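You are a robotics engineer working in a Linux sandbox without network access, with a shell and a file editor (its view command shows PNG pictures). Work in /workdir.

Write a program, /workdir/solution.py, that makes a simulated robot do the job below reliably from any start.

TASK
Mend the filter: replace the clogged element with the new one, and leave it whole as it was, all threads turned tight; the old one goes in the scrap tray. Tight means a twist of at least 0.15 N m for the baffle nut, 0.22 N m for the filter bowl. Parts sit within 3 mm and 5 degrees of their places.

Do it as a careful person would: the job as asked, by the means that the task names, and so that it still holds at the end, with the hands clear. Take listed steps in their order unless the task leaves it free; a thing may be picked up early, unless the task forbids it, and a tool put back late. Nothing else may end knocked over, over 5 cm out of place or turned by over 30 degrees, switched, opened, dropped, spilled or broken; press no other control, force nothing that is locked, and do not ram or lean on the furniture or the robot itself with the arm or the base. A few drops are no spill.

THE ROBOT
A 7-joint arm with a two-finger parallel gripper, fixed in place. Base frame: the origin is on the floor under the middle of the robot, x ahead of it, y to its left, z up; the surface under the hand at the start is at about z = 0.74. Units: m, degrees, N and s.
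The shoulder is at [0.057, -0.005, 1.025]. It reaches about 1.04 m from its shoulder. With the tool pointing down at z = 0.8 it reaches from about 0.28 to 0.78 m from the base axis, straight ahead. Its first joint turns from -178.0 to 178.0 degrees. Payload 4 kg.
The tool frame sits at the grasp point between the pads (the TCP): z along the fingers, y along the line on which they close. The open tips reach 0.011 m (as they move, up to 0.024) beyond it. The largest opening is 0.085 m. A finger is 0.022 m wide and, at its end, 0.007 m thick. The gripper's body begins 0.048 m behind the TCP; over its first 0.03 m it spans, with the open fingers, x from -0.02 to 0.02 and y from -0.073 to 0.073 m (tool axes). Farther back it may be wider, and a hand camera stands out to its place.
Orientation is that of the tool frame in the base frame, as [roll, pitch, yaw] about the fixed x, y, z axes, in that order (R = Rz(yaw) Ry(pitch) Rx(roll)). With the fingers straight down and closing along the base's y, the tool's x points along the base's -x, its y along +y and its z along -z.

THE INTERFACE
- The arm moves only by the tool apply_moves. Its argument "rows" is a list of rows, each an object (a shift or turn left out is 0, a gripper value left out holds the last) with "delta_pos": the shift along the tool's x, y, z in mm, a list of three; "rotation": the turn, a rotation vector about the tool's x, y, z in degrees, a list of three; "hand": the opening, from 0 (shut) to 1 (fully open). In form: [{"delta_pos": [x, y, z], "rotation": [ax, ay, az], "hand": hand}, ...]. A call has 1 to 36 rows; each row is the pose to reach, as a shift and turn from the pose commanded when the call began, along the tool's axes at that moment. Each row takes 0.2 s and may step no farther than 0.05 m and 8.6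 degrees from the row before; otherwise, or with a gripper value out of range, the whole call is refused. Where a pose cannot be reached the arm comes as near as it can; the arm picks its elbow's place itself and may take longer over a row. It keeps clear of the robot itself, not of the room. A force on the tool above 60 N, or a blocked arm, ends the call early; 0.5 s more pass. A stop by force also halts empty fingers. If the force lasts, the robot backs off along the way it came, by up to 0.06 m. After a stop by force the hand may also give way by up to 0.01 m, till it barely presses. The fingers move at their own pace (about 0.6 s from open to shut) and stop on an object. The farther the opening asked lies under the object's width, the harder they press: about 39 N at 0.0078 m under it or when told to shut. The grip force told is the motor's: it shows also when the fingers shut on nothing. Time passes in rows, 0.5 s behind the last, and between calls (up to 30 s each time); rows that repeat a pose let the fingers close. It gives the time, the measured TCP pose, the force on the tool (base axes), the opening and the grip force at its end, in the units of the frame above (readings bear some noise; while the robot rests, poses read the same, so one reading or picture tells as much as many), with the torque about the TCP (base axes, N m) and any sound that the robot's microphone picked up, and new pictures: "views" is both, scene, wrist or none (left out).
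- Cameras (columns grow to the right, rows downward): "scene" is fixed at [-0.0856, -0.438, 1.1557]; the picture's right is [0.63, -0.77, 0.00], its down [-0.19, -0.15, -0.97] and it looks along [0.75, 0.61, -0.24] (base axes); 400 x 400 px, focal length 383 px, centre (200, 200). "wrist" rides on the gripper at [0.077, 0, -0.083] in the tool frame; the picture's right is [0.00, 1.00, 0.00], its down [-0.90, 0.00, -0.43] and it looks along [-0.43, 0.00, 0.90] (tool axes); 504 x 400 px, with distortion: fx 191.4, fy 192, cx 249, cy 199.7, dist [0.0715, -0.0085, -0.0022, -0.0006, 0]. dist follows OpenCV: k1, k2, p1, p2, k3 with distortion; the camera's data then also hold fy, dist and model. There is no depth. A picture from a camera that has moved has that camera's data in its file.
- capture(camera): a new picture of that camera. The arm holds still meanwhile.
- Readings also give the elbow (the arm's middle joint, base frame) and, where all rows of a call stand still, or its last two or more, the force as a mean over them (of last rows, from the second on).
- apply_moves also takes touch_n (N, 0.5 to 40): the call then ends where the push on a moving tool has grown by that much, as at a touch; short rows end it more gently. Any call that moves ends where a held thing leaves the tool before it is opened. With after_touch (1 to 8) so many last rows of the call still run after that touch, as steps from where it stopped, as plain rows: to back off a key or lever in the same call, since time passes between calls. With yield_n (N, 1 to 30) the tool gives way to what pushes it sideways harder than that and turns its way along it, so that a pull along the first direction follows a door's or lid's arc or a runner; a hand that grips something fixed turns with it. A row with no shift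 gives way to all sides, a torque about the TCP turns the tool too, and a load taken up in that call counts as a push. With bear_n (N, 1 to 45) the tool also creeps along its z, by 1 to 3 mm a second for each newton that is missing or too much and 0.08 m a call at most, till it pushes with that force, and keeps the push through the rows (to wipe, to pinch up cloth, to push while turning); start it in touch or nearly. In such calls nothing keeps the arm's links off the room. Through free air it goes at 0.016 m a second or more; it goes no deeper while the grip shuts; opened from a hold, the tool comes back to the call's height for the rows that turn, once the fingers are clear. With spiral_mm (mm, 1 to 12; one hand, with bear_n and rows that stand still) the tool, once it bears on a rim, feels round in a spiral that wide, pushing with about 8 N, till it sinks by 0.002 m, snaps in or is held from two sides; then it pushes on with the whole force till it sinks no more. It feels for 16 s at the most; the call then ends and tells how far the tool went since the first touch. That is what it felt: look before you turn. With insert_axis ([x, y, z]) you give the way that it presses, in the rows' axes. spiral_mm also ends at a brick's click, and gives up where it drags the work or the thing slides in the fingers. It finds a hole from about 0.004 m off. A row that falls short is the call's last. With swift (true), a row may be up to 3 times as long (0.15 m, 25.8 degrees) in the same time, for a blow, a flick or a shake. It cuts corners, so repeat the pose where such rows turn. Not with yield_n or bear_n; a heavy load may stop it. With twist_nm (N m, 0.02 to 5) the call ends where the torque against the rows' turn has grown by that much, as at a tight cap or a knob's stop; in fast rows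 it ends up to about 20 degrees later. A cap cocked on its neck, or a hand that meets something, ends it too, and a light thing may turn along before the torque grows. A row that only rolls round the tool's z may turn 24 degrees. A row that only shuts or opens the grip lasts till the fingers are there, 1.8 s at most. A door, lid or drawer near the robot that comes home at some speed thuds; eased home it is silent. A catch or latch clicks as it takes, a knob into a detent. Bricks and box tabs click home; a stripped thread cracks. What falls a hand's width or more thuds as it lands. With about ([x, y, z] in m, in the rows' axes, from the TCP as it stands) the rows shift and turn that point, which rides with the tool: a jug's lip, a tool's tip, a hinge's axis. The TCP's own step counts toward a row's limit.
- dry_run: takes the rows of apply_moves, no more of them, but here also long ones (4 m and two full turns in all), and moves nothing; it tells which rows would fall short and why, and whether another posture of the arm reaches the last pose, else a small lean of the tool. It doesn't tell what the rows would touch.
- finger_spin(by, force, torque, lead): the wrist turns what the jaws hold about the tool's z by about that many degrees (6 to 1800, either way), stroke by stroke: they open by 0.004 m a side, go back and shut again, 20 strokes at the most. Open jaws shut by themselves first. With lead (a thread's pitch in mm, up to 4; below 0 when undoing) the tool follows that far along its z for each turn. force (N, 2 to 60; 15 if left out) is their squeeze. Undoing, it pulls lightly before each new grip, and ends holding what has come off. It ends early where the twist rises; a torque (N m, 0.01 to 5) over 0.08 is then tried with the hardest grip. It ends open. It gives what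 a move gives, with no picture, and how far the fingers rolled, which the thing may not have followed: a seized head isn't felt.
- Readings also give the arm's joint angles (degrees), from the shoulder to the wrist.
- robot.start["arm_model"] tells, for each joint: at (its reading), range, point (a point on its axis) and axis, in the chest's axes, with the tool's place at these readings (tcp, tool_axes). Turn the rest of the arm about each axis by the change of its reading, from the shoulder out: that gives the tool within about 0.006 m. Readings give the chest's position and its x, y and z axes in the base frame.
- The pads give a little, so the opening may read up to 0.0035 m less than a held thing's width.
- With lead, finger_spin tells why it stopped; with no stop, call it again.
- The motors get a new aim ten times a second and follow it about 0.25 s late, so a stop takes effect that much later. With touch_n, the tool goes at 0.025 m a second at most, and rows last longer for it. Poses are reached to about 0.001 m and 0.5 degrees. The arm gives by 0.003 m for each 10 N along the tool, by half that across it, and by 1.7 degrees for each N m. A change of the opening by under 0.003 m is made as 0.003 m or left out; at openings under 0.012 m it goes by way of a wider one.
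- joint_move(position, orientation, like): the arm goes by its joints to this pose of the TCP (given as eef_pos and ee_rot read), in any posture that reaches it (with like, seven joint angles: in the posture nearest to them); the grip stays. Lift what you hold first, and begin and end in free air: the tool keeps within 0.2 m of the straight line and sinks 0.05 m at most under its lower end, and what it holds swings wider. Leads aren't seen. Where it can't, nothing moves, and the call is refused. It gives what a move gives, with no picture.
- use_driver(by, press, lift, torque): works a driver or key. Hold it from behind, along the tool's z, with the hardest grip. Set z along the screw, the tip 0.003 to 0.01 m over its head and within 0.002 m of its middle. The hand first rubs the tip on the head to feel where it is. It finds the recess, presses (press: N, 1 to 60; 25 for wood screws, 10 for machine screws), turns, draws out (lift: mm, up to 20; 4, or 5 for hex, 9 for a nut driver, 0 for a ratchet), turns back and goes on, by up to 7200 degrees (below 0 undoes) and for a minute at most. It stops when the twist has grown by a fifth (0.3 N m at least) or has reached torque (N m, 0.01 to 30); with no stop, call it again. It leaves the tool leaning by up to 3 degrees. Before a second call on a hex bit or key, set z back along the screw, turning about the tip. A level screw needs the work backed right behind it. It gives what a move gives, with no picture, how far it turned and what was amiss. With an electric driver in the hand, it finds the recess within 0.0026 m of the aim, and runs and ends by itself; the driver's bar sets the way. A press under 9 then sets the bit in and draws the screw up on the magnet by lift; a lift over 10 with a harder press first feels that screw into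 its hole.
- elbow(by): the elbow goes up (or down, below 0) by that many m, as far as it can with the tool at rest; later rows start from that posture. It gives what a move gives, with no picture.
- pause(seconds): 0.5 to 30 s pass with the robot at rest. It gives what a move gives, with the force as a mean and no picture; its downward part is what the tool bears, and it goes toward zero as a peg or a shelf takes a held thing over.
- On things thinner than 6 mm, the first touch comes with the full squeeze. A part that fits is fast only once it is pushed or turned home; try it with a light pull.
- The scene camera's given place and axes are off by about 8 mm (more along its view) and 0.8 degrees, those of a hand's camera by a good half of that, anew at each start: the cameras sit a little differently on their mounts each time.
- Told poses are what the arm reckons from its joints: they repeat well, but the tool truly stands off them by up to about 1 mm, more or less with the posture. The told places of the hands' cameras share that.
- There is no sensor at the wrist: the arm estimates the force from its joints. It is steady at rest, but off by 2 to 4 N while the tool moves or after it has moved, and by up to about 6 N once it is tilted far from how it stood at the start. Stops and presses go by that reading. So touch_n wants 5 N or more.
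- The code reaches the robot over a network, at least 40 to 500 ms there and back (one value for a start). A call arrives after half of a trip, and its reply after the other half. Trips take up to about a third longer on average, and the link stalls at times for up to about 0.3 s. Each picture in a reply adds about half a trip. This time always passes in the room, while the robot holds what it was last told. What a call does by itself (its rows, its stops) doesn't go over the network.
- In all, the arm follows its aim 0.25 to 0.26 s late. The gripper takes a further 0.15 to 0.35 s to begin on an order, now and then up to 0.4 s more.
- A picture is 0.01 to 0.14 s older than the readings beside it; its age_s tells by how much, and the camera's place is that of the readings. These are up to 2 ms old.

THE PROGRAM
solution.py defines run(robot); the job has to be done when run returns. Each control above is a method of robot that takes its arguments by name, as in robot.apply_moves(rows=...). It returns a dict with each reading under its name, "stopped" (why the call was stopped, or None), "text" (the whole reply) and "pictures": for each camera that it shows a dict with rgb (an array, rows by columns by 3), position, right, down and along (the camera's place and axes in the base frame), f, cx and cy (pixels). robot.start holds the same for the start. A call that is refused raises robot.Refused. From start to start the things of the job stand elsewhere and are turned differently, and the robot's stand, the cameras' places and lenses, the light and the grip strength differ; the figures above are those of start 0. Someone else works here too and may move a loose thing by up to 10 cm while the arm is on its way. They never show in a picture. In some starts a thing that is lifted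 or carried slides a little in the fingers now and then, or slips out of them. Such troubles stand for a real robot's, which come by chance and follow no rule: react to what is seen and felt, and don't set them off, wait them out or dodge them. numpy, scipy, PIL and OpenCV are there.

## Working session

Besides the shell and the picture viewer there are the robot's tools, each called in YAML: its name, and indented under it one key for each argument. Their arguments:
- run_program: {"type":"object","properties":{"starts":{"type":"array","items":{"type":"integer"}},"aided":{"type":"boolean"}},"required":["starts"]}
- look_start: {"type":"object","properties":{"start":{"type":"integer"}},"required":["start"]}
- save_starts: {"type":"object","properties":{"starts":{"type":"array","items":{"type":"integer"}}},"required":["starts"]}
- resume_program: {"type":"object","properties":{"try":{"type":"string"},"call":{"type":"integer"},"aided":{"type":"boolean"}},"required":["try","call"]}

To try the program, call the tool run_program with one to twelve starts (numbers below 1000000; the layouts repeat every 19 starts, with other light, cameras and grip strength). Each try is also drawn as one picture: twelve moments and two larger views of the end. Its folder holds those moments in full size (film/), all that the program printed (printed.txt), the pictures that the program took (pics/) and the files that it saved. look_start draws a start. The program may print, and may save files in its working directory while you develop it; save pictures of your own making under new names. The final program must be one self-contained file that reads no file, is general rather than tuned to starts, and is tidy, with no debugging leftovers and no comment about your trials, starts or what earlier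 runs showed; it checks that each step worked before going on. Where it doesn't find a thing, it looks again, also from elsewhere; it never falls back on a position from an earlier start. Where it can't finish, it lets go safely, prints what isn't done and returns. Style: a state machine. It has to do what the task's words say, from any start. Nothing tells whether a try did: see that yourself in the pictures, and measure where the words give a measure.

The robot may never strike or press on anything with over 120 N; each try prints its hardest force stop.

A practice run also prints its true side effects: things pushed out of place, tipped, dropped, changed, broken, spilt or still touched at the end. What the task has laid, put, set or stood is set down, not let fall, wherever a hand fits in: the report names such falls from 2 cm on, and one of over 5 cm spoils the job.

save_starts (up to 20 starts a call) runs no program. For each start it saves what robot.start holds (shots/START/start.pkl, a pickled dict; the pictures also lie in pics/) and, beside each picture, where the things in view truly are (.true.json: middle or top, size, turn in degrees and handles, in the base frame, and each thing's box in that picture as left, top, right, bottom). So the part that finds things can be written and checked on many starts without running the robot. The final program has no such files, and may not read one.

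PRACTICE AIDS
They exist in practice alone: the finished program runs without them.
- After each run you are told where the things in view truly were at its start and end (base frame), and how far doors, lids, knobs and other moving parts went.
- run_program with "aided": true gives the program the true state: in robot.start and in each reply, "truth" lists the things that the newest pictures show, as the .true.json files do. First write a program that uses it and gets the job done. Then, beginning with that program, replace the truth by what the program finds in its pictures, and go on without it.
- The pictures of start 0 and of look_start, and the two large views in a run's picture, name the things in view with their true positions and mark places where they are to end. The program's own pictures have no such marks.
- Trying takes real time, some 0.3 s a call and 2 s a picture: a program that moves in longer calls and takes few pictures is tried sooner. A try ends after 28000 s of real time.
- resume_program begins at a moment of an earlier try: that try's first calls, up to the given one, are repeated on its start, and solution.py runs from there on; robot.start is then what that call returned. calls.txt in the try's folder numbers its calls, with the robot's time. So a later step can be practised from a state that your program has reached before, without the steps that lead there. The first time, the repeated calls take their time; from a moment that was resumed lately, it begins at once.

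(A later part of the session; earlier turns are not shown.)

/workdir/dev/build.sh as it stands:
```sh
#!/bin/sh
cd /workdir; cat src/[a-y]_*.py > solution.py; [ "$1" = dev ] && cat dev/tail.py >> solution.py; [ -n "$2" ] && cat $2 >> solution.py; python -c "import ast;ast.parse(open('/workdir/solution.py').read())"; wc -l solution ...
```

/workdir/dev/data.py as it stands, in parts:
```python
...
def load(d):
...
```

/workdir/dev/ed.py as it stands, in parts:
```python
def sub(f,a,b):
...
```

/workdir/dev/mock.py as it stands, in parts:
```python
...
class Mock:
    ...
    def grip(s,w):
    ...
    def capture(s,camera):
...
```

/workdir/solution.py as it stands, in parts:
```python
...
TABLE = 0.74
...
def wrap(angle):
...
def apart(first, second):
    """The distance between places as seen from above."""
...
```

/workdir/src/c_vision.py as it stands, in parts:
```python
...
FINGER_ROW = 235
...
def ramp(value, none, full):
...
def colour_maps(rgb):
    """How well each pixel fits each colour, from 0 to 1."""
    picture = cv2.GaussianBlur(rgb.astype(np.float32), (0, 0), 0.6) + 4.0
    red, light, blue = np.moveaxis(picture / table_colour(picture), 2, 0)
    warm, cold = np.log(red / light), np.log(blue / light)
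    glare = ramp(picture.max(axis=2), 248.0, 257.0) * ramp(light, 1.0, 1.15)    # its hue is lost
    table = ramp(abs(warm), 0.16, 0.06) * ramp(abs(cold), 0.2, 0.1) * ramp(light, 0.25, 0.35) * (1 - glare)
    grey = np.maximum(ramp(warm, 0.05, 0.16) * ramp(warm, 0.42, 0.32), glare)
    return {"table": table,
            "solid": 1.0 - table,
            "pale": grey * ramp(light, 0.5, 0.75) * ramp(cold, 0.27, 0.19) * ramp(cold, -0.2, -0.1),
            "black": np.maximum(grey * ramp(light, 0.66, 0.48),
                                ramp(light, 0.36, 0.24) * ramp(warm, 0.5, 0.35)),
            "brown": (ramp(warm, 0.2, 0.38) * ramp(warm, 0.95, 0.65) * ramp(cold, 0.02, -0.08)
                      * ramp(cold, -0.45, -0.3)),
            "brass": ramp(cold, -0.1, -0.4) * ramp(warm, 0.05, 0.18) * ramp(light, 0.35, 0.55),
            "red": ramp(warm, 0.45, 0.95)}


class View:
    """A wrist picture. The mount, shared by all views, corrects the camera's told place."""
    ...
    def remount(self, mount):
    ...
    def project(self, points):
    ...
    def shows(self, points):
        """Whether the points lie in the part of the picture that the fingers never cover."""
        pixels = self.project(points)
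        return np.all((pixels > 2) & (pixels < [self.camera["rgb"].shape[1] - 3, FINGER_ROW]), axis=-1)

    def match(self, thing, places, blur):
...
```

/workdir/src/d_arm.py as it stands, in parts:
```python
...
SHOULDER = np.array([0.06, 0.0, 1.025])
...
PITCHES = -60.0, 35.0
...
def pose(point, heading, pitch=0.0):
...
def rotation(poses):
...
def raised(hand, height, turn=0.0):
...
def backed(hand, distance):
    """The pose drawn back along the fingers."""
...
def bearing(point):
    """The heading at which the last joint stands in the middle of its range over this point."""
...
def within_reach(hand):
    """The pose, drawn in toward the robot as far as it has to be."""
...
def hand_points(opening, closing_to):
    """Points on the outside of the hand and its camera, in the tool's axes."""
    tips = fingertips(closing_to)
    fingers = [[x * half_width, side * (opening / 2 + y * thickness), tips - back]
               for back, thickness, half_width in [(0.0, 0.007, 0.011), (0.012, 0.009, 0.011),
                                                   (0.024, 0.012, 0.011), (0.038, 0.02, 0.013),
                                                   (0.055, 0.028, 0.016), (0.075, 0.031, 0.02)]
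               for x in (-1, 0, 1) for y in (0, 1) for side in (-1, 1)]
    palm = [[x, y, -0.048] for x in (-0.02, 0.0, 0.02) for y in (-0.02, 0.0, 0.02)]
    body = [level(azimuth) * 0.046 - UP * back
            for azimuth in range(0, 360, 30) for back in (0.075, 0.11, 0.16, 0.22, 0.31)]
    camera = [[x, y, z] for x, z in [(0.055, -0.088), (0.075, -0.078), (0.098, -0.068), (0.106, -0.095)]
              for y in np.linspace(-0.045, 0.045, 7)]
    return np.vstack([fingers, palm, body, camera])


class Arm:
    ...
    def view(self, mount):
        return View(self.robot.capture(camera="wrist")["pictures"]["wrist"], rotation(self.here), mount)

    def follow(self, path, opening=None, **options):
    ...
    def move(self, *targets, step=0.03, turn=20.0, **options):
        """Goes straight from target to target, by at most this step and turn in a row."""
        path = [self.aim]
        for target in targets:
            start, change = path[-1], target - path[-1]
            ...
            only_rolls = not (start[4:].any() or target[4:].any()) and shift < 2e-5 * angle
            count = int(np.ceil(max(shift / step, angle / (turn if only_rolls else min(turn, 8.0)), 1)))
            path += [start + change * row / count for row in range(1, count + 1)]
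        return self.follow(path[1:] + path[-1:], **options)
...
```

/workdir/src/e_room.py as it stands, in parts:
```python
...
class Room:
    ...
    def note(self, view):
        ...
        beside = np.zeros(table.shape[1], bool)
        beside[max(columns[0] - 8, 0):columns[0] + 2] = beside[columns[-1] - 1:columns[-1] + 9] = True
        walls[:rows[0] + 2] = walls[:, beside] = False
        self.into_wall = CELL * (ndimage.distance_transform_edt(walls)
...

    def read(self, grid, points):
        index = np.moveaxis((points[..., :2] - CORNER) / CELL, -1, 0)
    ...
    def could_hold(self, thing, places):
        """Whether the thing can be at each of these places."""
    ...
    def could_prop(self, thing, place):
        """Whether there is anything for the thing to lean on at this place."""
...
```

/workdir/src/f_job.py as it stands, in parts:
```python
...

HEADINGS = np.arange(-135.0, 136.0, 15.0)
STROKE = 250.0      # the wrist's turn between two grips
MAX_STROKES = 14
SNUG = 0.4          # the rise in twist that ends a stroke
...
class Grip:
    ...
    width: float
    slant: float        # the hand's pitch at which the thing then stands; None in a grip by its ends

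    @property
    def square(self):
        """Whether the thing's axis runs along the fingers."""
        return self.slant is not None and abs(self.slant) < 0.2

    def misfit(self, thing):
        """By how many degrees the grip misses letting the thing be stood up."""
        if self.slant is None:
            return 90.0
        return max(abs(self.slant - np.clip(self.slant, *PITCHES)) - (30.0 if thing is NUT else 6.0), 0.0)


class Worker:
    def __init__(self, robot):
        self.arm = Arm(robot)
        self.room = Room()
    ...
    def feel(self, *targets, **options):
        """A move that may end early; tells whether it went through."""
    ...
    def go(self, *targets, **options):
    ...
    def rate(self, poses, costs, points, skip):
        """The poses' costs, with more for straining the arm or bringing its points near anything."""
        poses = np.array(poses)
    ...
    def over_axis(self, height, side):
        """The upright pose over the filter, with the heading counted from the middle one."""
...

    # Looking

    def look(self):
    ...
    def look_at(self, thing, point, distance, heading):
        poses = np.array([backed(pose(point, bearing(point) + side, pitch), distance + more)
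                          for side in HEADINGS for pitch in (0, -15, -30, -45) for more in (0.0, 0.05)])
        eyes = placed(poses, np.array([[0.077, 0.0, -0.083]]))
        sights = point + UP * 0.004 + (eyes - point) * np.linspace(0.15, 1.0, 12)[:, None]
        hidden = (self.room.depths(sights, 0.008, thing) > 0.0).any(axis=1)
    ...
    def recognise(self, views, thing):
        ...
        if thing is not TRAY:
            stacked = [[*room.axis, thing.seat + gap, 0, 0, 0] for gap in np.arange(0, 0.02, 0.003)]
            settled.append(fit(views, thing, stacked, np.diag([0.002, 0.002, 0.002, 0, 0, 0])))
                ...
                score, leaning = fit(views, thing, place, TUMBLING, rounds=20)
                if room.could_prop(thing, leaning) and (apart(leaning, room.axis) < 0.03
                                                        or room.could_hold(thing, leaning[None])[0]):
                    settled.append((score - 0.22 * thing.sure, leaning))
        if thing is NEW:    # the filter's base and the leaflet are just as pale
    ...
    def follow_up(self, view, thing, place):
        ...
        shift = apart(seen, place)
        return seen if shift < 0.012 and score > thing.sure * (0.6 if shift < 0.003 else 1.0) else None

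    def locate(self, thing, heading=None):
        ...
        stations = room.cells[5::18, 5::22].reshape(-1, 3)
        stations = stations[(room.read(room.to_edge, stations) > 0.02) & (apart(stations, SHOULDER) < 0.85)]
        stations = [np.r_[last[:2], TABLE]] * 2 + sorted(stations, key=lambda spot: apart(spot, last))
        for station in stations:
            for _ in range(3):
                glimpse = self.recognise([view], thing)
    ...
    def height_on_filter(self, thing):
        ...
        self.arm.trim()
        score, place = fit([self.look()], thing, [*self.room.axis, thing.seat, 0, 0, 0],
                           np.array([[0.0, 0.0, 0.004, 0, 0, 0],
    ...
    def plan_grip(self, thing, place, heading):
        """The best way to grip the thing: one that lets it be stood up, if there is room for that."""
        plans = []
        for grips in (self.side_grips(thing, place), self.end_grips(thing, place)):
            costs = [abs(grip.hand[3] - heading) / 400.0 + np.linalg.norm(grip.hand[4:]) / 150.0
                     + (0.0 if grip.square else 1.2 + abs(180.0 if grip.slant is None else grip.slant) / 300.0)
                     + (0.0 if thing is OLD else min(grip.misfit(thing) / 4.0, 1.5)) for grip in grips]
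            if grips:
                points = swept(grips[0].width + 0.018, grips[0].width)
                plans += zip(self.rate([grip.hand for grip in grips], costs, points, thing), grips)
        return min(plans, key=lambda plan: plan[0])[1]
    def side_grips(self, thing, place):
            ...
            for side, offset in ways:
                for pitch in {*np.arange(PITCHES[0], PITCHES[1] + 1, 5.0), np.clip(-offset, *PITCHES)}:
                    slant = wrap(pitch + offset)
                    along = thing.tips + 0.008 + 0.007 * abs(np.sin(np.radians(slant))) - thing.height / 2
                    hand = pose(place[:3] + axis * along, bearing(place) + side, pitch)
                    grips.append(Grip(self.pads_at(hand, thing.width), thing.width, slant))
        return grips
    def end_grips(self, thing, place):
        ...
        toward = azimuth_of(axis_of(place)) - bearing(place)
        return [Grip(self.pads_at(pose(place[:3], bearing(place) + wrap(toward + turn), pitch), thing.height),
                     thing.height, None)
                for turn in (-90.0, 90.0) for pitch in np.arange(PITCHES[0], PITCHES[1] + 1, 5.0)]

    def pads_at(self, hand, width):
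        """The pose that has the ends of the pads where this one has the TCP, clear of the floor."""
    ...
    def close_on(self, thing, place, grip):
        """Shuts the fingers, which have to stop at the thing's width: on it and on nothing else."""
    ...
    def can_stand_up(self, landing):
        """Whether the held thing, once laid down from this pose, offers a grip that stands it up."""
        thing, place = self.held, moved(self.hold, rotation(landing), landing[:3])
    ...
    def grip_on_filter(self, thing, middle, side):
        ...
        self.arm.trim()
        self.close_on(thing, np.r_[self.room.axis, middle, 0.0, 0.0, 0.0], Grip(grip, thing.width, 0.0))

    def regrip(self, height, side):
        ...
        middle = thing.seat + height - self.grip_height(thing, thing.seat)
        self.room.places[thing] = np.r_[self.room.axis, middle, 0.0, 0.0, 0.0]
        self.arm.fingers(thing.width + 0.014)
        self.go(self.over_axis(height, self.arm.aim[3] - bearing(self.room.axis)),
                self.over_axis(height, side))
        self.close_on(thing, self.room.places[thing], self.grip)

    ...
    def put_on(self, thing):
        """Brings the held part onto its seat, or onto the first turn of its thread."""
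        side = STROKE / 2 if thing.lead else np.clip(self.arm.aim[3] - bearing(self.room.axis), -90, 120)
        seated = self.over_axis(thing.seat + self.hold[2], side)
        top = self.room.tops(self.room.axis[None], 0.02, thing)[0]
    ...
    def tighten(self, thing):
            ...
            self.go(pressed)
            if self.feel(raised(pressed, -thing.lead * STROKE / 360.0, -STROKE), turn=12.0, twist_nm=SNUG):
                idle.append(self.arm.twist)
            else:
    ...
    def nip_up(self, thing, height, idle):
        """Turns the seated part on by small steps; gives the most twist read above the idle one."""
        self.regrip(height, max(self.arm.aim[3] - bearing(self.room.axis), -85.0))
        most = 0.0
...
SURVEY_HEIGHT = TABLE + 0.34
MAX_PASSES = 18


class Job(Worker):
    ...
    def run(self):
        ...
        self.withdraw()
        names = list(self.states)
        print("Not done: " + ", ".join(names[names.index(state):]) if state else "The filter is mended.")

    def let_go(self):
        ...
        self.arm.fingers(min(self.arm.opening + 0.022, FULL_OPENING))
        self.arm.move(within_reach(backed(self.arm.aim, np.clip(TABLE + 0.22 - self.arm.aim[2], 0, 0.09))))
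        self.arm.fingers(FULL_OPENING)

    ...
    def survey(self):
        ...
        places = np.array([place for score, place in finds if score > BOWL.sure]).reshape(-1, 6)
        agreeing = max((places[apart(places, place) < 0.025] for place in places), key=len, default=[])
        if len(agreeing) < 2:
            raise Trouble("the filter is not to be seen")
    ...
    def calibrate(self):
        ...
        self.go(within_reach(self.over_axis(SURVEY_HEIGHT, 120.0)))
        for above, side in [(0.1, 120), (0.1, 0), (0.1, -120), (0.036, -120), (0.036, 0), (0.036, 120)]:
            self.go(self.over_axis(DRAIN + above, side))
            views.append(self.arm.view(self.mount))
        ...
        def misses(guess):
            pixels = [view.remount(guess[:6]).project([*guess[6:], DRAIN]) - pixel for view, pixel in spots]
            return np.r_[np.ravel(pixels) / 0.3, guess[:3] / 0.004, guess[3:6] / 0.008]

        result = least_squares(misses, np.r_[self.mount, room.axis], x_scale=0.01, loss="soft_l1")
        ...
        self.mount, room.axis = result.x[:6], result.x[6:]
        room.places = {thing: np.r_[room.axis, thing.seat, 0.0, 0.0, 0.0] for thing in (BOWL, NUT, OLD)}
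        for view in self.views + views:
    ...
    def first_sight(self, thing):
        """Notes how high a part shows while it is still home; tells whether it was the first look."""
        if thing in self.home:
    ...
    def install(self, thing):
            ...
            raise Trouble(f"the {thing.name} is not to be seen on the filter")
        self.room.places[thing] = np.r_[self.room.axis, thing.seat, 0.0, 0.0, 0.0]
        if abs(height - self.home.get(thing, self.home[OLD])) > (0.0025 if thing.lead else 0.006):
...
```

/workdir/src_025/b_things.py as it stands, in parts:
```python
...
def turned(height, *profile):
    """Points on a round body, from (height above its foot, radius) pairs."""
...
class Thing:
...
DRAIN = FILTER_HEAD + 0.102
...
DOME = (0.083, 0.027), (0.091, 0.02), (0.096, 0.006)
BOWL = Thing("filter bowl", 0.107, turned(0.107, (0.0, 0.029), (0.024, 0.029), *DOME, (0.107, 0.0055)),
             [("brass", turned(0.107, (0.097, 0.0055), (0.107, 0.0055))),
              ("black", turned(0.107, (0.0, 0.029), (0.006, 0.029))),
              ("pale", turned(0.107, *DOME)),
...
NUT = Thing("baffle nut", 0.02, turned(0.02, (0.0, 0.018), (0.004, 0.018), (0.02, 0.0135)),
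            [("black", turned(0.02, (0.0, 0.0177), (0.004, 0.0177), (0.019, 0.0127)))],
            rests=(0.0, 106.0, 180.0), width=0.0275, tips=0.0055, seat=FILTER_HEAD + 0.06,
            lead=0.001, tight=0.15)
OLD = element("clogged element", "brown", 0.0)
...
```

```bash
cd /workdir; cp -r src src_034; cd dev; python - <<'E'
from ed import *
B,C,D,R,F=['src/'+x for x in ('b_things.py','c_vision.py','d_arm.py','e_room.py','f_job.py')]
sub(B,'''BOWL = Thing("filter bowl", 0.107, turned(0.107, (0.0, 0.029), (0.024, 0.029), *DOME, (0.107, 0.0055)),
''','''BOWL = Thing("filter bowl", 0.107,
             turned(0.107, (0.0, 0.029), (0.024, 0.029), *DOME, (0.107, 0.0055)),
''')
sub(C,'''    table = ramp(abs(warm), 0.16, 0.06) * ramp(abs(cold), 0.2, 0.1) * ramp(light, 0.25, 0.35) * (1 - glare)
''','''    table = (ramp(abs(warm), 0.16, 0.06) * ramp(abs(cold), 0.2, 0.1) * ramp(light, 0.25, 0.35)
             * (1.0 - glare))
''')
sub(C,'''        pixels = self.project(points)
        return np.all((pixels > 2) & (pixels < [self.camera["rgb"].shape[1] - 3, FINGER_ROW]), axis=-1)
''','''        pixels, width = self.project(points), self.camera["rgb"].shape[1]
        return np.all((pixels > 2) & (pixels < [width - 3, FINGER_ROW]), axis=-1)
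''')
sub(D,'''    camera = [[x, y, z] for x, z in [(0.055''','''    camera = [[x, y, z]
              for x, z in [(0.055''')
sub(D,'''        return View(self.robot.capture(camera="wrist")["pictures"]["wrist"], rotation(self.here), mount)
''','''        camera = self.robot.capture(camera="wrist")["pictures"]["wrist"]
        return View(camera, rotation(self.here), mount)
''')
sub(D,'''            count = int(np.ceil(max(shift / step, angle / (turn if only_rolls else min(turn, 8.0)), 1)))
''','''            swing = turn if only_rolls else min(turn, 8.0)
            count = int(np.ceil(max(shift / step, angle / swing, 1)))
''')
sub(R,'''        beside[max(columns[0] - 8, 0):columns[0] + 2] = beside[columns[-1] - 1:columns[-1] + 9] = True
''','''        beside[max(columns[0] - 8, 0):columns[0] + 2] = True
        beside[columns[-1] - 1:columns[-1] + 9] = True
''')
sub(R,'''    def read(self, grid''','''    def on_axis(self, height):
        """The upright place on the filter's axis at this height."""
        return np.r_[self.axis, height, 0.0, 0.0, 0.0]

    def read(self, grid''')
sub(F,"# the hand's pitch at which the thing then stands; None in a grip by its ends","# the hand's pitch at which the thing then stands; None if held by its ends")
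sub(F,'''        return max(abs(self.slant - np.clip(self.slant, *PITCHES)) - (30.0 if thing is NUT else 6.0), 0.0)
''','''        rights_itself = 30.0 if thing is NUT else 6.0
        return max(abs(self.slant - np.clip(self.slant, *PITCHES)) - rights_itself, 0.0)
''')
sub(F,"The poses' costs, with more for straining the arm or bringing its points near anything.","The poses' costs, plus more for straining the arm or bringing the points near things.")
sub(F,'''                          for side in HEADINGS for pitch in (0, -15, -30, -45) for more in (0.0, 0.05)])
''','''                          for side in HEADINGS for pitch in (0, -15, -30, -45)
                          for more in (0.0, 0.05)])
''')
sub(F,'''                if room.could_prop(thing, leaning) and (apart(leaning, room.axis) < 0.03
                                                        or room.could_hold(thing, leaning[None])[0]):
''','''                fits = apart(leaning, room.axis) < 0.03 or room.could_hold(thing, leaning[None])[0]
                if fits and room.could_prop(thing, leaning):
''')
sub(F,'''        return seen if shift < 0.012 and score > thing.sure * (0.6 if shift < 0.003 else 1.0) else None
''','''        needed = thing.sure * (0.6 if shift < 0.003 else 1.0)
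        return seen if shift < 0.012 and score > needed else None
''')
sub(F,'''        stations = stations[(room.read(room.to_edge, stations) > 0.02) & (apart(stations, SHOULDER) < 0.85)]
        stations = [np.r_[last[:2], TABLE]] * 2 + sorted(stations, key=lambda spot: apart(spot, last))
        for station in stations:
''','''        usable = (room.read(room.to_edge, stations) > 0.02) & (apart(stations, SHOULDER) < 0.85)
        stations = sorted(stations[usable], key=lambda spot: apart(spot, last))
        for station in [np.r_[last[:2], TABLE]] * 2 + stations:
''')
sub(F,"The best way to grip the thing: one that lets it be stood up, if there is room for that.","The best grip on the thing: one that lets it be stood up, if there is room for that.")
sub(F,'''            costs = [abs(grip.hand[3] - heading) / 400.0 + np.linalg.norm(grip.hand[4:]) / 150.0
                     + (0.0 if grip.square else 1.2 + abs(180.0 if grip.slant is None else grip.slant) / 300.0)
                     + (0.0 if thing is OLD else min(grip.misfit(thing) / 4.0, 1.5)) for grip in grips]
            if grips:
''','''            if grips:
                costs = [grip.cost(thing, heading) for grip in grips]
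''')
sub(F,'''

class Worker:''','''
    def cost(self, thing, heading):
        """How much less handy it is than an upright, square grip at this heading."""
        cost = abs(self.hand[3] - heading) / 400.0 + np.linalg.norm(self.hand[4:]) / 150.0
        if not self.square:
            cost += 1.2 + abs(180.0 if self.slant is None else self.slant) / 300.0
        return cost if thing is OLD else cost + min(self.misfit(thing) / 4.0, 1.5)


class Worker:''')
sub(F,'''                for pitch in {*np.arange(PITCHES[0], PITCHES[1] + 1, 5.0), np.clip(-offset, *PITCHES)}:
''','''                for pitch in {*GRIP_PITCHES, np.clip(-offset, *PITCHES)}:
''')
sub(F,'''                    along = thing.tips + 0.008 + 0.007 * abs(np.sin(np.radians(slant))) - thing.height / 2
                    hand = pose(place[:3] + axis * along, bearing(place) + side, pitch)
''','''                    above_foot = thing.tips + 0.008 + 0.007 * abs(np.sin(np.radians(slant)))
                    point = place[:3] + axis * (above_foot - thing.height / 2)
                    hand = pose(point, bearing(place) + side, pitch)
''')
sub(F,'''        return [Grip(self.pads_at(pose(place[:3], bearing(place) + wrap(toward + turn), pitch), thing.height),
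                     thing.height, None)
                for turn in (-90.0, 90.0) for pitch in np.arange(PITCHES[0], PITCHES[1] + 1, 5.0)]
''','''        hands = [pose(place[:3], bearing(place) + wrap(toward + turn), pitch)
                 for turn in (-90.0, 90.0) for pitch in GRIP_PITCHES]
        return [Grip(self.pads_at(hand, thing.height), thing.height, None) for hand in hands]
''')
sub(F,'''HEADINGS = np.arange(-135.0, 136.0, 15.0)
''','''HEADINGS = np.arange(-135.0, 136.0, 15.0)
GRIP_PITCHES = np.arange(PITCHES[0], PITCHES[1] + 1.0, 5.0)
''')
sub(F,"Whether the held thing, once laid down from this pose, offers a grip that stands it up.","Whether the held thing, laid down from this pose, offers a grip that stands it up.")
sub(F,"self.close_on(thing, np.r_[self.room.axis, middle, 0.0, 0.0, 0.0], Grip","self.close_on(thing, self.room.on_axis(middle), Grip")
sub(F,"self.room.places[thing] = np.r_[self.room.axis, middle, 0.0, 0.0, 0.0]","self.room.places[thing] = self.room.on_axis(middle)")
sub(F,"self.room.places[thing] = np.r_[self.room.axis, thing.seat, 0.0, 0.0, 0.0]","self.room.places[thing] = self.room.on_axis(thing.seat)")
sub(F,"{thing: np.r_[room.axis, thing.seat, 0.0, 0.0, 0.0] for","{thing: room.on_axis(thing.seat) for")
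sub(F,"[[*room.axis, thing.seat + gap, 0, 0, 0] for gap","[room.on_axis(thing.seat + gap) for gap")
sub(F,"thing, [*self.room.axis, thing.seat, 0, 0, 0],","thing, self.room.on_axis(thing.seat),")
sub(F,'''        side = STROKE / 2 if thing.lead else np.clip(self.arm.aim[3] - bearing(self.room.axis), -90, 120)
''','''        side = STROKE / 2 if thing.lead else np.clip(self.side, -90.0, 120.0)
''')
sub(F,'''        self.go(self.over_axis(height, self.arm.aim[3] - bearing(self.room.axis)),
                self.over_axis(height, side))
''','''        self.go(self.over_axis(height, self.side), self.over_axis(height, side))
''')
sub(F,"max(self.arm.aim[3] - bearing(self.room.axis), -85.0)","max(self.side, -85.0)")
sub(F,'''    # Looking
''','''    @property
    def side(self):
        """The hand's heading, counted from the middle one over the filter."""
        return self.arm.aim[3] - bearing(self.room.axis)

    # Looking
''')
sub(F,'''            if self.feel(raised(pressed, -thing.lead * STROKE / 360.0, -STROKE), turn=12.0, twist_nm=SNUG):
''','''            turned_down = raised(pressed, -thing.lead * STROKE / 360.0, -STROKE)
            if self.feel(turned_down, turn=12.0, twist_nm=SNUG):
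''')
sub(F,'''        names = list(self.states)
        print("Not done: " + ", ".join(names[names.index(state):]) if state else "The filter is mended.")
''','''        if state:
            names = list(self.states)
            print("Not done: " + ", ".join(names[names.index(state):]))
        else:
            print("The filter is mended.")
''')
sub(F,'''        self.arm.move(within_reach(backed(self.arm.aim, np.clip(TABLE + 0.22 - self.arm.aim[2], 0, 0.09))))
''','''        way_back = np.clip(TABLE + 0.22 - self.arm.aim[2], 0.0, 0.09)
        self.arm.move(within_reach(backed(self.arm.aim, way_back)))
''')
sub(F,'''        agreeing = max((places[apart(places, place) < 0.025] for place in places), key=len, default=[])
''','''        groups = [places[apart(places, place) < 0.025] for place in places]
        agreeing = max(groups, key=len, default=[])
''')
sub(F,'''        for above, side in [(0.1, 120), (0.1, 0), (0.1, -120), (0.036, -120), (0.036, 0), (0.036, 120)]:
''','''        for above, side in ROUND_THE_DRAIN:
''')
sub(F,'''MAX_PASSES = 18
''','''ROUND_THE_DRAIN = [(0.1, 120), (0.1, 0), (0.1, -120), (0.036, -120), (0.036, 0), (0.036, 120)]
MAX_PASSES = 18
''')
sub(F,'''            pixels = [view.remount(guess[:6]).project([*guess[6:], DRAIN]) - pixel for view, pixel in spots]
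''','''            pixels = [view.remount(guess[:6]).project([*guess[6:], DRAIN]) - pixel
                      for view, pixel in spots]
''')
sub(F,"Notes how high a part shows while it is still home; tells whether it was the first look.","Notes how high a part shows while it is still home; tells if this was the first look.")
E
cd /workdir; awk 'length>100{print FILENAME":"FNR":"$0}' src/*.py
# same behaviour before and after, on the mock
cat src_034/[a-y]_*.py dev/tail.py > solution.py; (cd dev; python mock.py 0.02 12 14 >/dev/null 2>&1; cp /tmp/m12/log.txt /tmp/a.txt)
dev/build.sh dev; (cd dev; python mock.py 0.02 12 14 2>&1 | grep ==; cp /tmp/m12/log.txt /tmp/b.txt); wc -l /tmp/a.txt /tmp/b.txt; diff /tmp/a.txt /tmp/b.txt | head -5 | cut -c1-200
```

```text
1307 solution.py
== 12 ok=True t=746 pics=60 drops=5 cpu=24 0 [] 
== 14 ok=True t=572 pics=43 drops=3 cpu=13 0 [] 
  311 /tmp/a.txt
  311 /tmp/b.txt
  622 total
```

```bash
cd /workdir; python - <<'E'
import pickle,glob,numpy as np
R=[]
for f in sorted(glob.glob('shots/*/start.pkl')):
    s=pickle.load(open(f,'rb')); R.append((f.split('/')[1],*s['eef_pos'],*s['joint angles'],*s['chest position']))
A=np.array([r[1:] for r in R],float); np.set_printoptions(suppress=True,precision=3,linewidth=160)
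print(len(R)); print(A.min(0)); print(np.median(A,0)); print(A.max(0))
print([R[i][0] for i in A.argmin(0)]); print([R[i][0] for i in A.argmax(0)])
E
grep -l REFUSED runs/0[23]*/log.txt | wc -l; ls -d runs/0[23]*/ | wc -l
```

```text
99
[   0.225   -0.322    1.075 -113.3    -35.6    -90.1     63.     -34.4     81.8   -168.1     -0.      -0.       1.025]
[  0.383  -0.006   1.133   1.6    12.7     2.3    81.8     0.     92.6   130.4     0.      0.      1.025]
[  0.483   0.337   1.184 124.7    34.4    95.8    91.4    34.6   105.    162.5     0.      0.      1.025]
['2059', '2040', '15', '2048', '9', '5', '2023', '2018', '2077', '2067', '11', '0', '0']
['2017', '2077', '2066', '2066', '2018', '2018', '2032', '2071', '8', '2065', '2063', '18', '1']
0
88
```

run_program:
  starts: [2048,2066,2018,2040,2077,2059,2017,2032,2071,2065,2029,2014]

```text
start 2048: the program ran to its end; ended at 652 s after 293 calls; force stops 0; side effects: none; picture: runs/035_start2048/film.png
truly, at the start (base frame, m): element middle [0.675, 0.18, 0.765], turned -54.0 degrees; filter bowl middle [0.618, -0.098, 0.846], turned -90.0 degrees; scrap tray top [0.579, 0.054, 0.744], turned -120.0 degrees; scrap tray middle [0.579, 0.054, 0.757], turned -120.0 degrees
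truly, at the end (base frame, m): filter bowl middle [0.618, -0.098, 0.846], turned 94.0 degrees; clogged element middle [0.581, 0.056, 0.769], turned -90.0 degrees; scrap tray top [0.579, 0.054, 0.744], turned -120.0 degrees; scrap tray middle [0.579, 0.054, 0.757], turned -120.0 degrees; air filter leaflet middle [0.922, -0.002, 0.873], turned -102.0 degrees
[293] The filter is mended.

start 2066: the program ran to its end; ended at 729 s after 298 calls; force stops 0; side effects: none; picture: runs/035_start2066/film.png
truly, at the start (base frame, m): element middle [0.653, 0.239, 0.765], turned -173.0 degrees; filter bowl middle [0.568, -0.048, 0.846], turned -90.0 degrees; scrap tray top [0.643, 0.118, 0.744], turned -102.0 degrees
truly, at the end (base frame, m): filter bowl middle [0.568, -0.048, 0.846], turned 96.0 degrees; clogged element middle [0.643, 0.119, 0.769], turned -89.0 degrees; scrap tray top [0.643, 0.118, 0.744], turned -102.0 degrees; scrap tray middle [0.643, 0.118, 0.757], turned -102.0 degrees; air filter leaflet middle [0.85, 0.012, 0.873], turned -95.0 degrees
[298] The filter is mended.

start 2018: the program ran to its end; ended at 630 s after 285 calls; force stops 0; side effects: none; picture: runs/035_start2018/film.png
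truly, at the start (base frame, m): element middle [0.582, 0.236, 0.765], turned -95.0 degrees; filter bowl middle [0.718, -0.098, 0.846], turned -90.0 degrees; scrap tray top [0.76, 0.074, 0.744], turned -53.0 degrees
truly, at the end (base frame, m): filter bowl middle [0.718, -0.098, 0.846], turned 97.0 degrees; clogged element middle [0.762, 0.074, 0.769], turned -91.0 degrees; scrap tray top [0.76, 0.074, 0.744], turned -53.0 degrees; scrap tray middle [0.76, 0.074, 0.757], turned -53.0 degrees; air filter leaflet middle [1.055, 0.079, 0.873], turned -86.0 degrees
[161] tighten the nut: the baffle nut has moved
[285] The filter is mended.

start 2040: the program ran to its end; ended at 591 s after 277 calls; force stops 0; side effects: none; picture: runs/035_start2040/film.png
truly, at the start (base frame, m): element middle [0.51, 0.101, 0.765], turned -120.0 degrees; filter bowl middle [0.568, -0.198, 0.846], turned -90.0 degrees; scrap tray top [0.635, -0.076, 0.744], turned 36.0 degrees
truly, at the end (base frame, m): filter bowl middle [0.568, -0.198, 0.846], turned 79.0 degrees; clogged element middle [0.636, -0.076, 0.769], turned -91.0 degrees; scrap tray top [0.635, -0.076, 0.744], turned 36.0 degrees; scrap tray middle [0.635, -0.076, 0.757], turned 36.0 degrees; air filter leaflet middle [0.857, -0.076, 0.873], turned -96.0 degrees
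[277] The filter is mended.

start 2077: the program ran to its end; ended at 634 s after 293 calls; force stops 0; side effects: none; picture: runs/035_start2077/film.png
truly, at the start (base frame, m): element middle [0.701, 0.245, 0.765], turned 147.0 degrees; filter bowl middle [0.668, -0.048, 0.846], turned -90.0 degrees; scrap tray top [0.631, 0.106, 0.744], turned -2.0 degrees
truly, at the end (base frame, m): filter bowl middle [0.668, -0.048, 0.846], turned 94.0 degrees; clogged element middle [0.631, 0.107, 0.769], turned -61.0 degrees; scrap tray top [0.631, 0.106, 0.744], turned -2.0 degrees; scrap tray middle [0.631, 0.106, 0.757], turned -2.0 degrees; air filter leaflet middle [0.937, 0.12, 0.873], turned -82.0 degrees
[293] The filter is mended.

start 2059: the program ran to its end; ended at 620 s after 279 calls; force stops 0; side effects: none; picture: runs/035_start2059/film.png
truly, at the start (base frame, m): element middle [0.51, 0.101, 0.765], turned -120.0 degrees; filter bowl middle [0.568, -0.198, 0.846], turned -90.0 degrees; scrap tray top [0.635, -0.076, 0.744], turned 36.0 degrees
truly, at the end (base frame, m): filter bowl middle [0.568, -0.198, 0.846], turned 96.0 degrees; clogged element middle [0.635, -0.077, 0.769], turned 59.0 degrees; scrap tray top [0.635, -0.076, 0.744], turned 36.0 degrees; scrap tray middle [0.635, -0.076, 0.757], turned 36.0 degrees; air filter leaflet middle [0.857, -0.076, 0.873], turned -96.0 degrees
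[279] The filter is mended.

start 2017: the program ran to its end; ended at 611 s after 273 calls; force stops 0; side effects: none; picture: runs/035_start2017/film.png
truly, at the start (base frame, m): element middle [0.498, 0.072, 0.765], turned 175.0 degrees; filter bowl middle [0.568, -0.148, 0.846], turned -90.0 degrees; scrap tray top [0.695, -0.003, 0.744], turned 59.0 degrees
truly, at the end (base frame, m): filter bowl middle [0.568, -0.148, 0.846], turned 85.0 degrees; clogged element middle [0.697, -0.002, 0.769], turned -89.0 degrees; scrap tray top [0.695, -0.003, 0.744], turned 58.0 degrees; scrap tray middle [0.695, -0.003, 0.757], turned 58.0 degrees; air filter leaflet middle [0.923, 0.023, 0.873], turned -89.0 degrees
[273] The filter is mended.

start 2032: the program ran to its end; ended at 626 s after 271 calls; force stops 0; side effects: none; picture: runs/035_start2032/film.png
truly, at the start (base frame, m): element middle [0.759, 0.17, 0.765], turned 142.0 degrees; filter bowl middle [0.718, -0.098, 0.846], turned -90.0 degrees; scrap tray top [0.806, 0.024, 0.744], turned -142.0 degrees
truly, at the end (base frame, m): filter bowl middle [0.718, -0.098, 0.846], turned 93.0 degrees; clogged element middle [0.796, 0.017, 0.769], turned -124.0 degrees; scrap tray top [0.806, 0.024, 0.744], turned -142.0 degrees; scrap tray middle [0.806, 0.024, 0.757], turned -142.0 degrees; air filter leaflet middle [1.04, 0.039, 0.873], turned -87.0 degrees
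[271] The filter is mended.

start 2071: the program ran to its end; ended at 672 s after 301 calls; force stops 0; side effects: none; picture: runs/035_start2071/film.png
truly, at the start (base frame, m): element middle [0.545, 0.258, 0.765], turned 107.0 degrees; filter bowl middle [0.618, -0.148, 0.846], turned -90.0 degrees; scrap tray top [0.583, 0.096, 0.744], turned -171.0 degrees; scrap tray middle [0.583, 0.096, 0.757], turned -171.0 degrees
truly, at the end (base frame, m): filter bowl middle [0.618, -0.148, 0.846], turned 87.0 degrees; clogged element middle [0.583, 0.097, 0.769], turned -109.0 degrees; air filter leaflet middle [0.805, -0.097, 0.873], turned -100.0 degrees; scrap tray middle [0.583, 0.096, 0.757], turned -171.0 degrees
[100] take the nut off: the baffle nut slipped out of the fingers
[157] tighten the nut: the baffle nut has moved
[301] The filter is mended.

start 2065: the program ran to its end; ended at 666 s after 292 calls; force stops 0; side effects: none; picture: runs/035_start2065/film.png
truly, at the start (base frame, m): element middle [0.851, 0.001, 0.765], turned 14.0 degrees; filter bowl middle [0.668, -0.148, 0.846], turned -90.0 degrees; scrap tray top [0.656, 0.054, 0.744], turned -129.0 degrees
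truly, at the end (base frame, m): filter bowl middle [0.668, -0.148, 0.846], turned 92.0 degrees; clogged element middle [0.656, 0.052, 0.769], turned 64.0 degrees; scrap tray top [0.656, 0.054, 0.744], turned -129.0 degrees; scrap tray middle [0.656, 0.054, 0.757], turned -129.0 degrees; air filter leaflet middle [0.995, 0.077, 0.873], turned -92.0 degrees
[292] The filter is mended.

start 2029: the program ran to its end; ended at 956 s after 373 calls; force stops 0; side effects: none; picture: runs/035_start2029/film.png
truly, at the start (base frame, m): element middle [0.675, 0.18, 0.765], turned -54.0 degrees; filter bowl middle [0.618, -0.098, 0.846], turned -90.0 degrees; scrap tray top [0.579, 0.054, 0.744], turned -120.0 degrees; scrap tray middle [0.579, 0.054, 0.757], turned -120.0 degrees
truly, at the end (base frame, m): filter bowl middle [0.618, -0.098, 0.846], turned 74.0 degrees; clogged element middle [0.579, 0.056, 0.769], turned -90.0 degrees; scrap tray top [0.579, 0.054, 0.744], turned -120.0 degrees; scrap tray middle [0.579, 0.054, 0.757], turned -120.0 degrees; air filter leaflet middle [0.922, -0.002, 0.873], turned -102.0 degrees
[131] fit the new element: the new element has moved
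[241] tighten the bowl: the filter bowl slipped out of the fingers
[279] tighten the bowl: the filter bowl slipped out of the fingers
[373] The filter is mended.

start 2014: the program ran to its end; ended at 666 s after 297 calls; force stops 0; side effects: none; picture: runs/035_start2014/film.png
truly, at the start (base frame, m): element middle [0.545, 0.258, 0.765], turned 107.0 degrees; filter bowl middle [0.618, -0.148, 0.846], turned -90.0 degrees; scrap tray top [0.583, 0.096, 0.744], turned -171.0 degrees; scrap tray middle [0.583, 0.096, 0.757], turned -171.0 degrees; air filter leaflet middle [0.805, -0.097, 0.873], turned -100.0 degrees
truly, at the end (base frame, m): filter bowl middle [0.618, -0.148, 0.846], turned 88.0 degrees; clogged element middle [0.584, 0.097, 0.769], turned -110.0 degrees; air filter leaflet middle [0.805, -0.097, 0.873], turned -100.0 degrees; scrap tray middle [0.583, 0.096, 0.757], turned -171.0 degrees
[166] tighten the nut: the baffle nut has moved
[297] The filter is mended.
```

```bash
cd /workdir; python dev/sum.py 035; grep -h "has moved" -B3 runs/035_start2018/log.txt runs/035_start2014/log.txt | cut -c1-140
```

```text
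tart2014 g32 L812 L770 L794 P852 P853 P852 P852 P841 P882 P882 P884 P882 P878 [2200 z871] idle-0.04 0.36 P868 [1089 z864] idle-0.02 0.84 []
tart2017 g41 L811 L770 L794 P852 P853 P842 P881 P882 P877 [2210 z870] idle0.04 0.45 P868 [1093 z862] idle-0.04 0.92 []
tart2018 g29 L811 L770 L794 P852 P842 P878 [2175 z874] idle0.04 0.35 0.38 P868 P868 [1081 z863] idle0.00 0.35 0.77 []
tart2029 g35 L810 L769 L794 P842 P878 [2181 z871] idle0.00 0.49 0.64 L780 L781 L810 P868 P868 [1089 z861] idle0.17 0.54 0.81 []
tart2032 g31 L810 L770 L794 P841 P877 [2200 z871] idle0.16 0.35 0.50 P869 P868 [1083 z865] idle0.11 0.46 0.54 0.90 []
tart2040 g29 L810 L770 L794 P842 P878 [2198 z871] idle0.20 0.50 0.52 P868 [1094 z862] idle0.15 0.77 []
tart2048 g24 L810 L770 L793 P853 P853 P853 P853 P842 P882 P882 P878 [2178 z874] idle0.00 0.31 0.22 0.29 0.21 0.13 0.12 0.04 0.13 0.21 [2212 z871] idle0.00 0.39 P868 [1083 z863] idle0.02 0.33 0.67 []
tart2059 g42 L810 L770 L794 P842 P878 [2164 z871] idle0.02 0.05 0.27 0.20 0.46 P868 [1076 z862] idle0.06 0.29 0.55 0.56 0.42 0.51 1.06 []
tart2065 g34 L811 L769 L794 L791 P841 P877 [2222 z872] idle-0.12 -0.10 0.06 0.36 P868 [1085 z865] idle-0.04 0.86 []
tart2066 g43 L810 L770 L794 P842 P877 [2178 z871] idle-0.06 0.27 0.36 P869 [163 z868] idle-0.06 [174 z868] idle-0.06 0.04 -0.06 -0.07 -0.06 -0.07 -0.01 -0.04 -0.18 -0.19 [1047 z861] idle0.03 0.52 0.41 0.20 0.94 []
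tart2071 g30 L810 L794 P842 P878 [2238 z872] idle0.03 0.16 0.16 0.18 0.21 0.05 -0.03 0.28 0.29 0.28 [2240 z871] idle-0.23 0.33 0.45 P868 [1091 z864] idle-0.10 0.77 []
tart2077 g32 L811 L769 L794 P853 P842 P877 [2182 z872] idle0.03 0.37 0.45 0.46 0.42 0.25 0.43 0.32 0.17 0.15 [2200 z871] idle0.03 0.36 0.35 0.19 0.20 0.18 0.34 0.54 P868 [1089 z863] idle0.12 0.41 0.91 []
159 355 trim<pick<install [640.7, -9.4, 798.5, 89.0, -0.1, -0.1] F[1.4, -0.4, 0.1] Tz-0.05 op0.0849 g0.1 j[-42, 74, 40, 62, 63] 
160 356 trim<pick<install [641.4, -10.8, 797.8, 89.0, -0.1, -0.1] F[0.9, -0.4, 0.0] Tz0.0 op0.0849 g0.0 j[-42, 74, 40, 62, 64] 
161 356 look<pick<install [641.4, -10.8, 797.8, 89.0, -0.1, -0.1] SHOT27 {}
>>> tighten the nut: the baffle nut has moved
--
164 364 fingers<pick<install [600.3, -26.3, 850.2, 87.3, -0.0, -0.1] F[1.4, -0.8, 0.0] Tz-0.01 op0.0853 g0.2 j[-56, 81, 47, 68, 57] 
165 366 travel<pick<install [600.2, -25.7, 798.3, 87.3, -0.0, -0.1] F[-1.2, 1.9, -1.1] Tz0.0 op0.0853 g0.1 j[-52, 84, 50, 62, 54] 
166 366 look<pick<install [600.2, -25.7, 798.3, 87.3, -0.0, -0.1] SHOT27 {}
>>> tighten the nut: the baffle nut has moved
```

```bash
cd /workdir; python - <<'E'
import pickle,re,numpy as np
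for d in ['034_start2005','034_start2067','035_start2018','035_start2071','035_start2014','034_start2023','035_start2029']:
    S=pickle.load(open(f'runs/{d}/shots.pkl','rb'))
    for m in re.finditer(r'\[(\d+)\] .*: the (.*) has moved',open(f'runs/{d}/printed.txt').read()):
        n=int(m[1]); P=[s['places'][m[2]][:2] for s in S if s['tag'].startswith('look<pick') and s['n']>=n and m[2] in s['places']]
        print(d,m[2],'moved by',round(float(np.linalg.norm(P[1]-P[0])),3))
E
dev/build.sh; sed -n 1,8p solution.py; tail -5 solution.py; md5sum solution.py
```

```text
034_start2005 baffle nut moved by 0.084
034_start2067 baffle nut moved by 0.066
035_start2018 baffle nut moved by 0.066
035_start2071 baffle nut moved by 0.098
035_start2014 baffle nut moved by 0.088
034_start2023 filter bowl moved by 0.072
035_start2029 new element moved by 0.074
1258 solution.py
"""Replaces the clogged element of an air filter, guided by the wrist camera and by touch.

The job is a state machine (see Job). Every state first finds out where its part is, so after
a slip or any other trouble the same state is simply entered again.
"""
from dataclasses import dataclass

import cv2
        return True


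def run(robot):
    Job(robot).run()
9a6d33f1d0f0acce013ba938a8f3135e  solution.py
```

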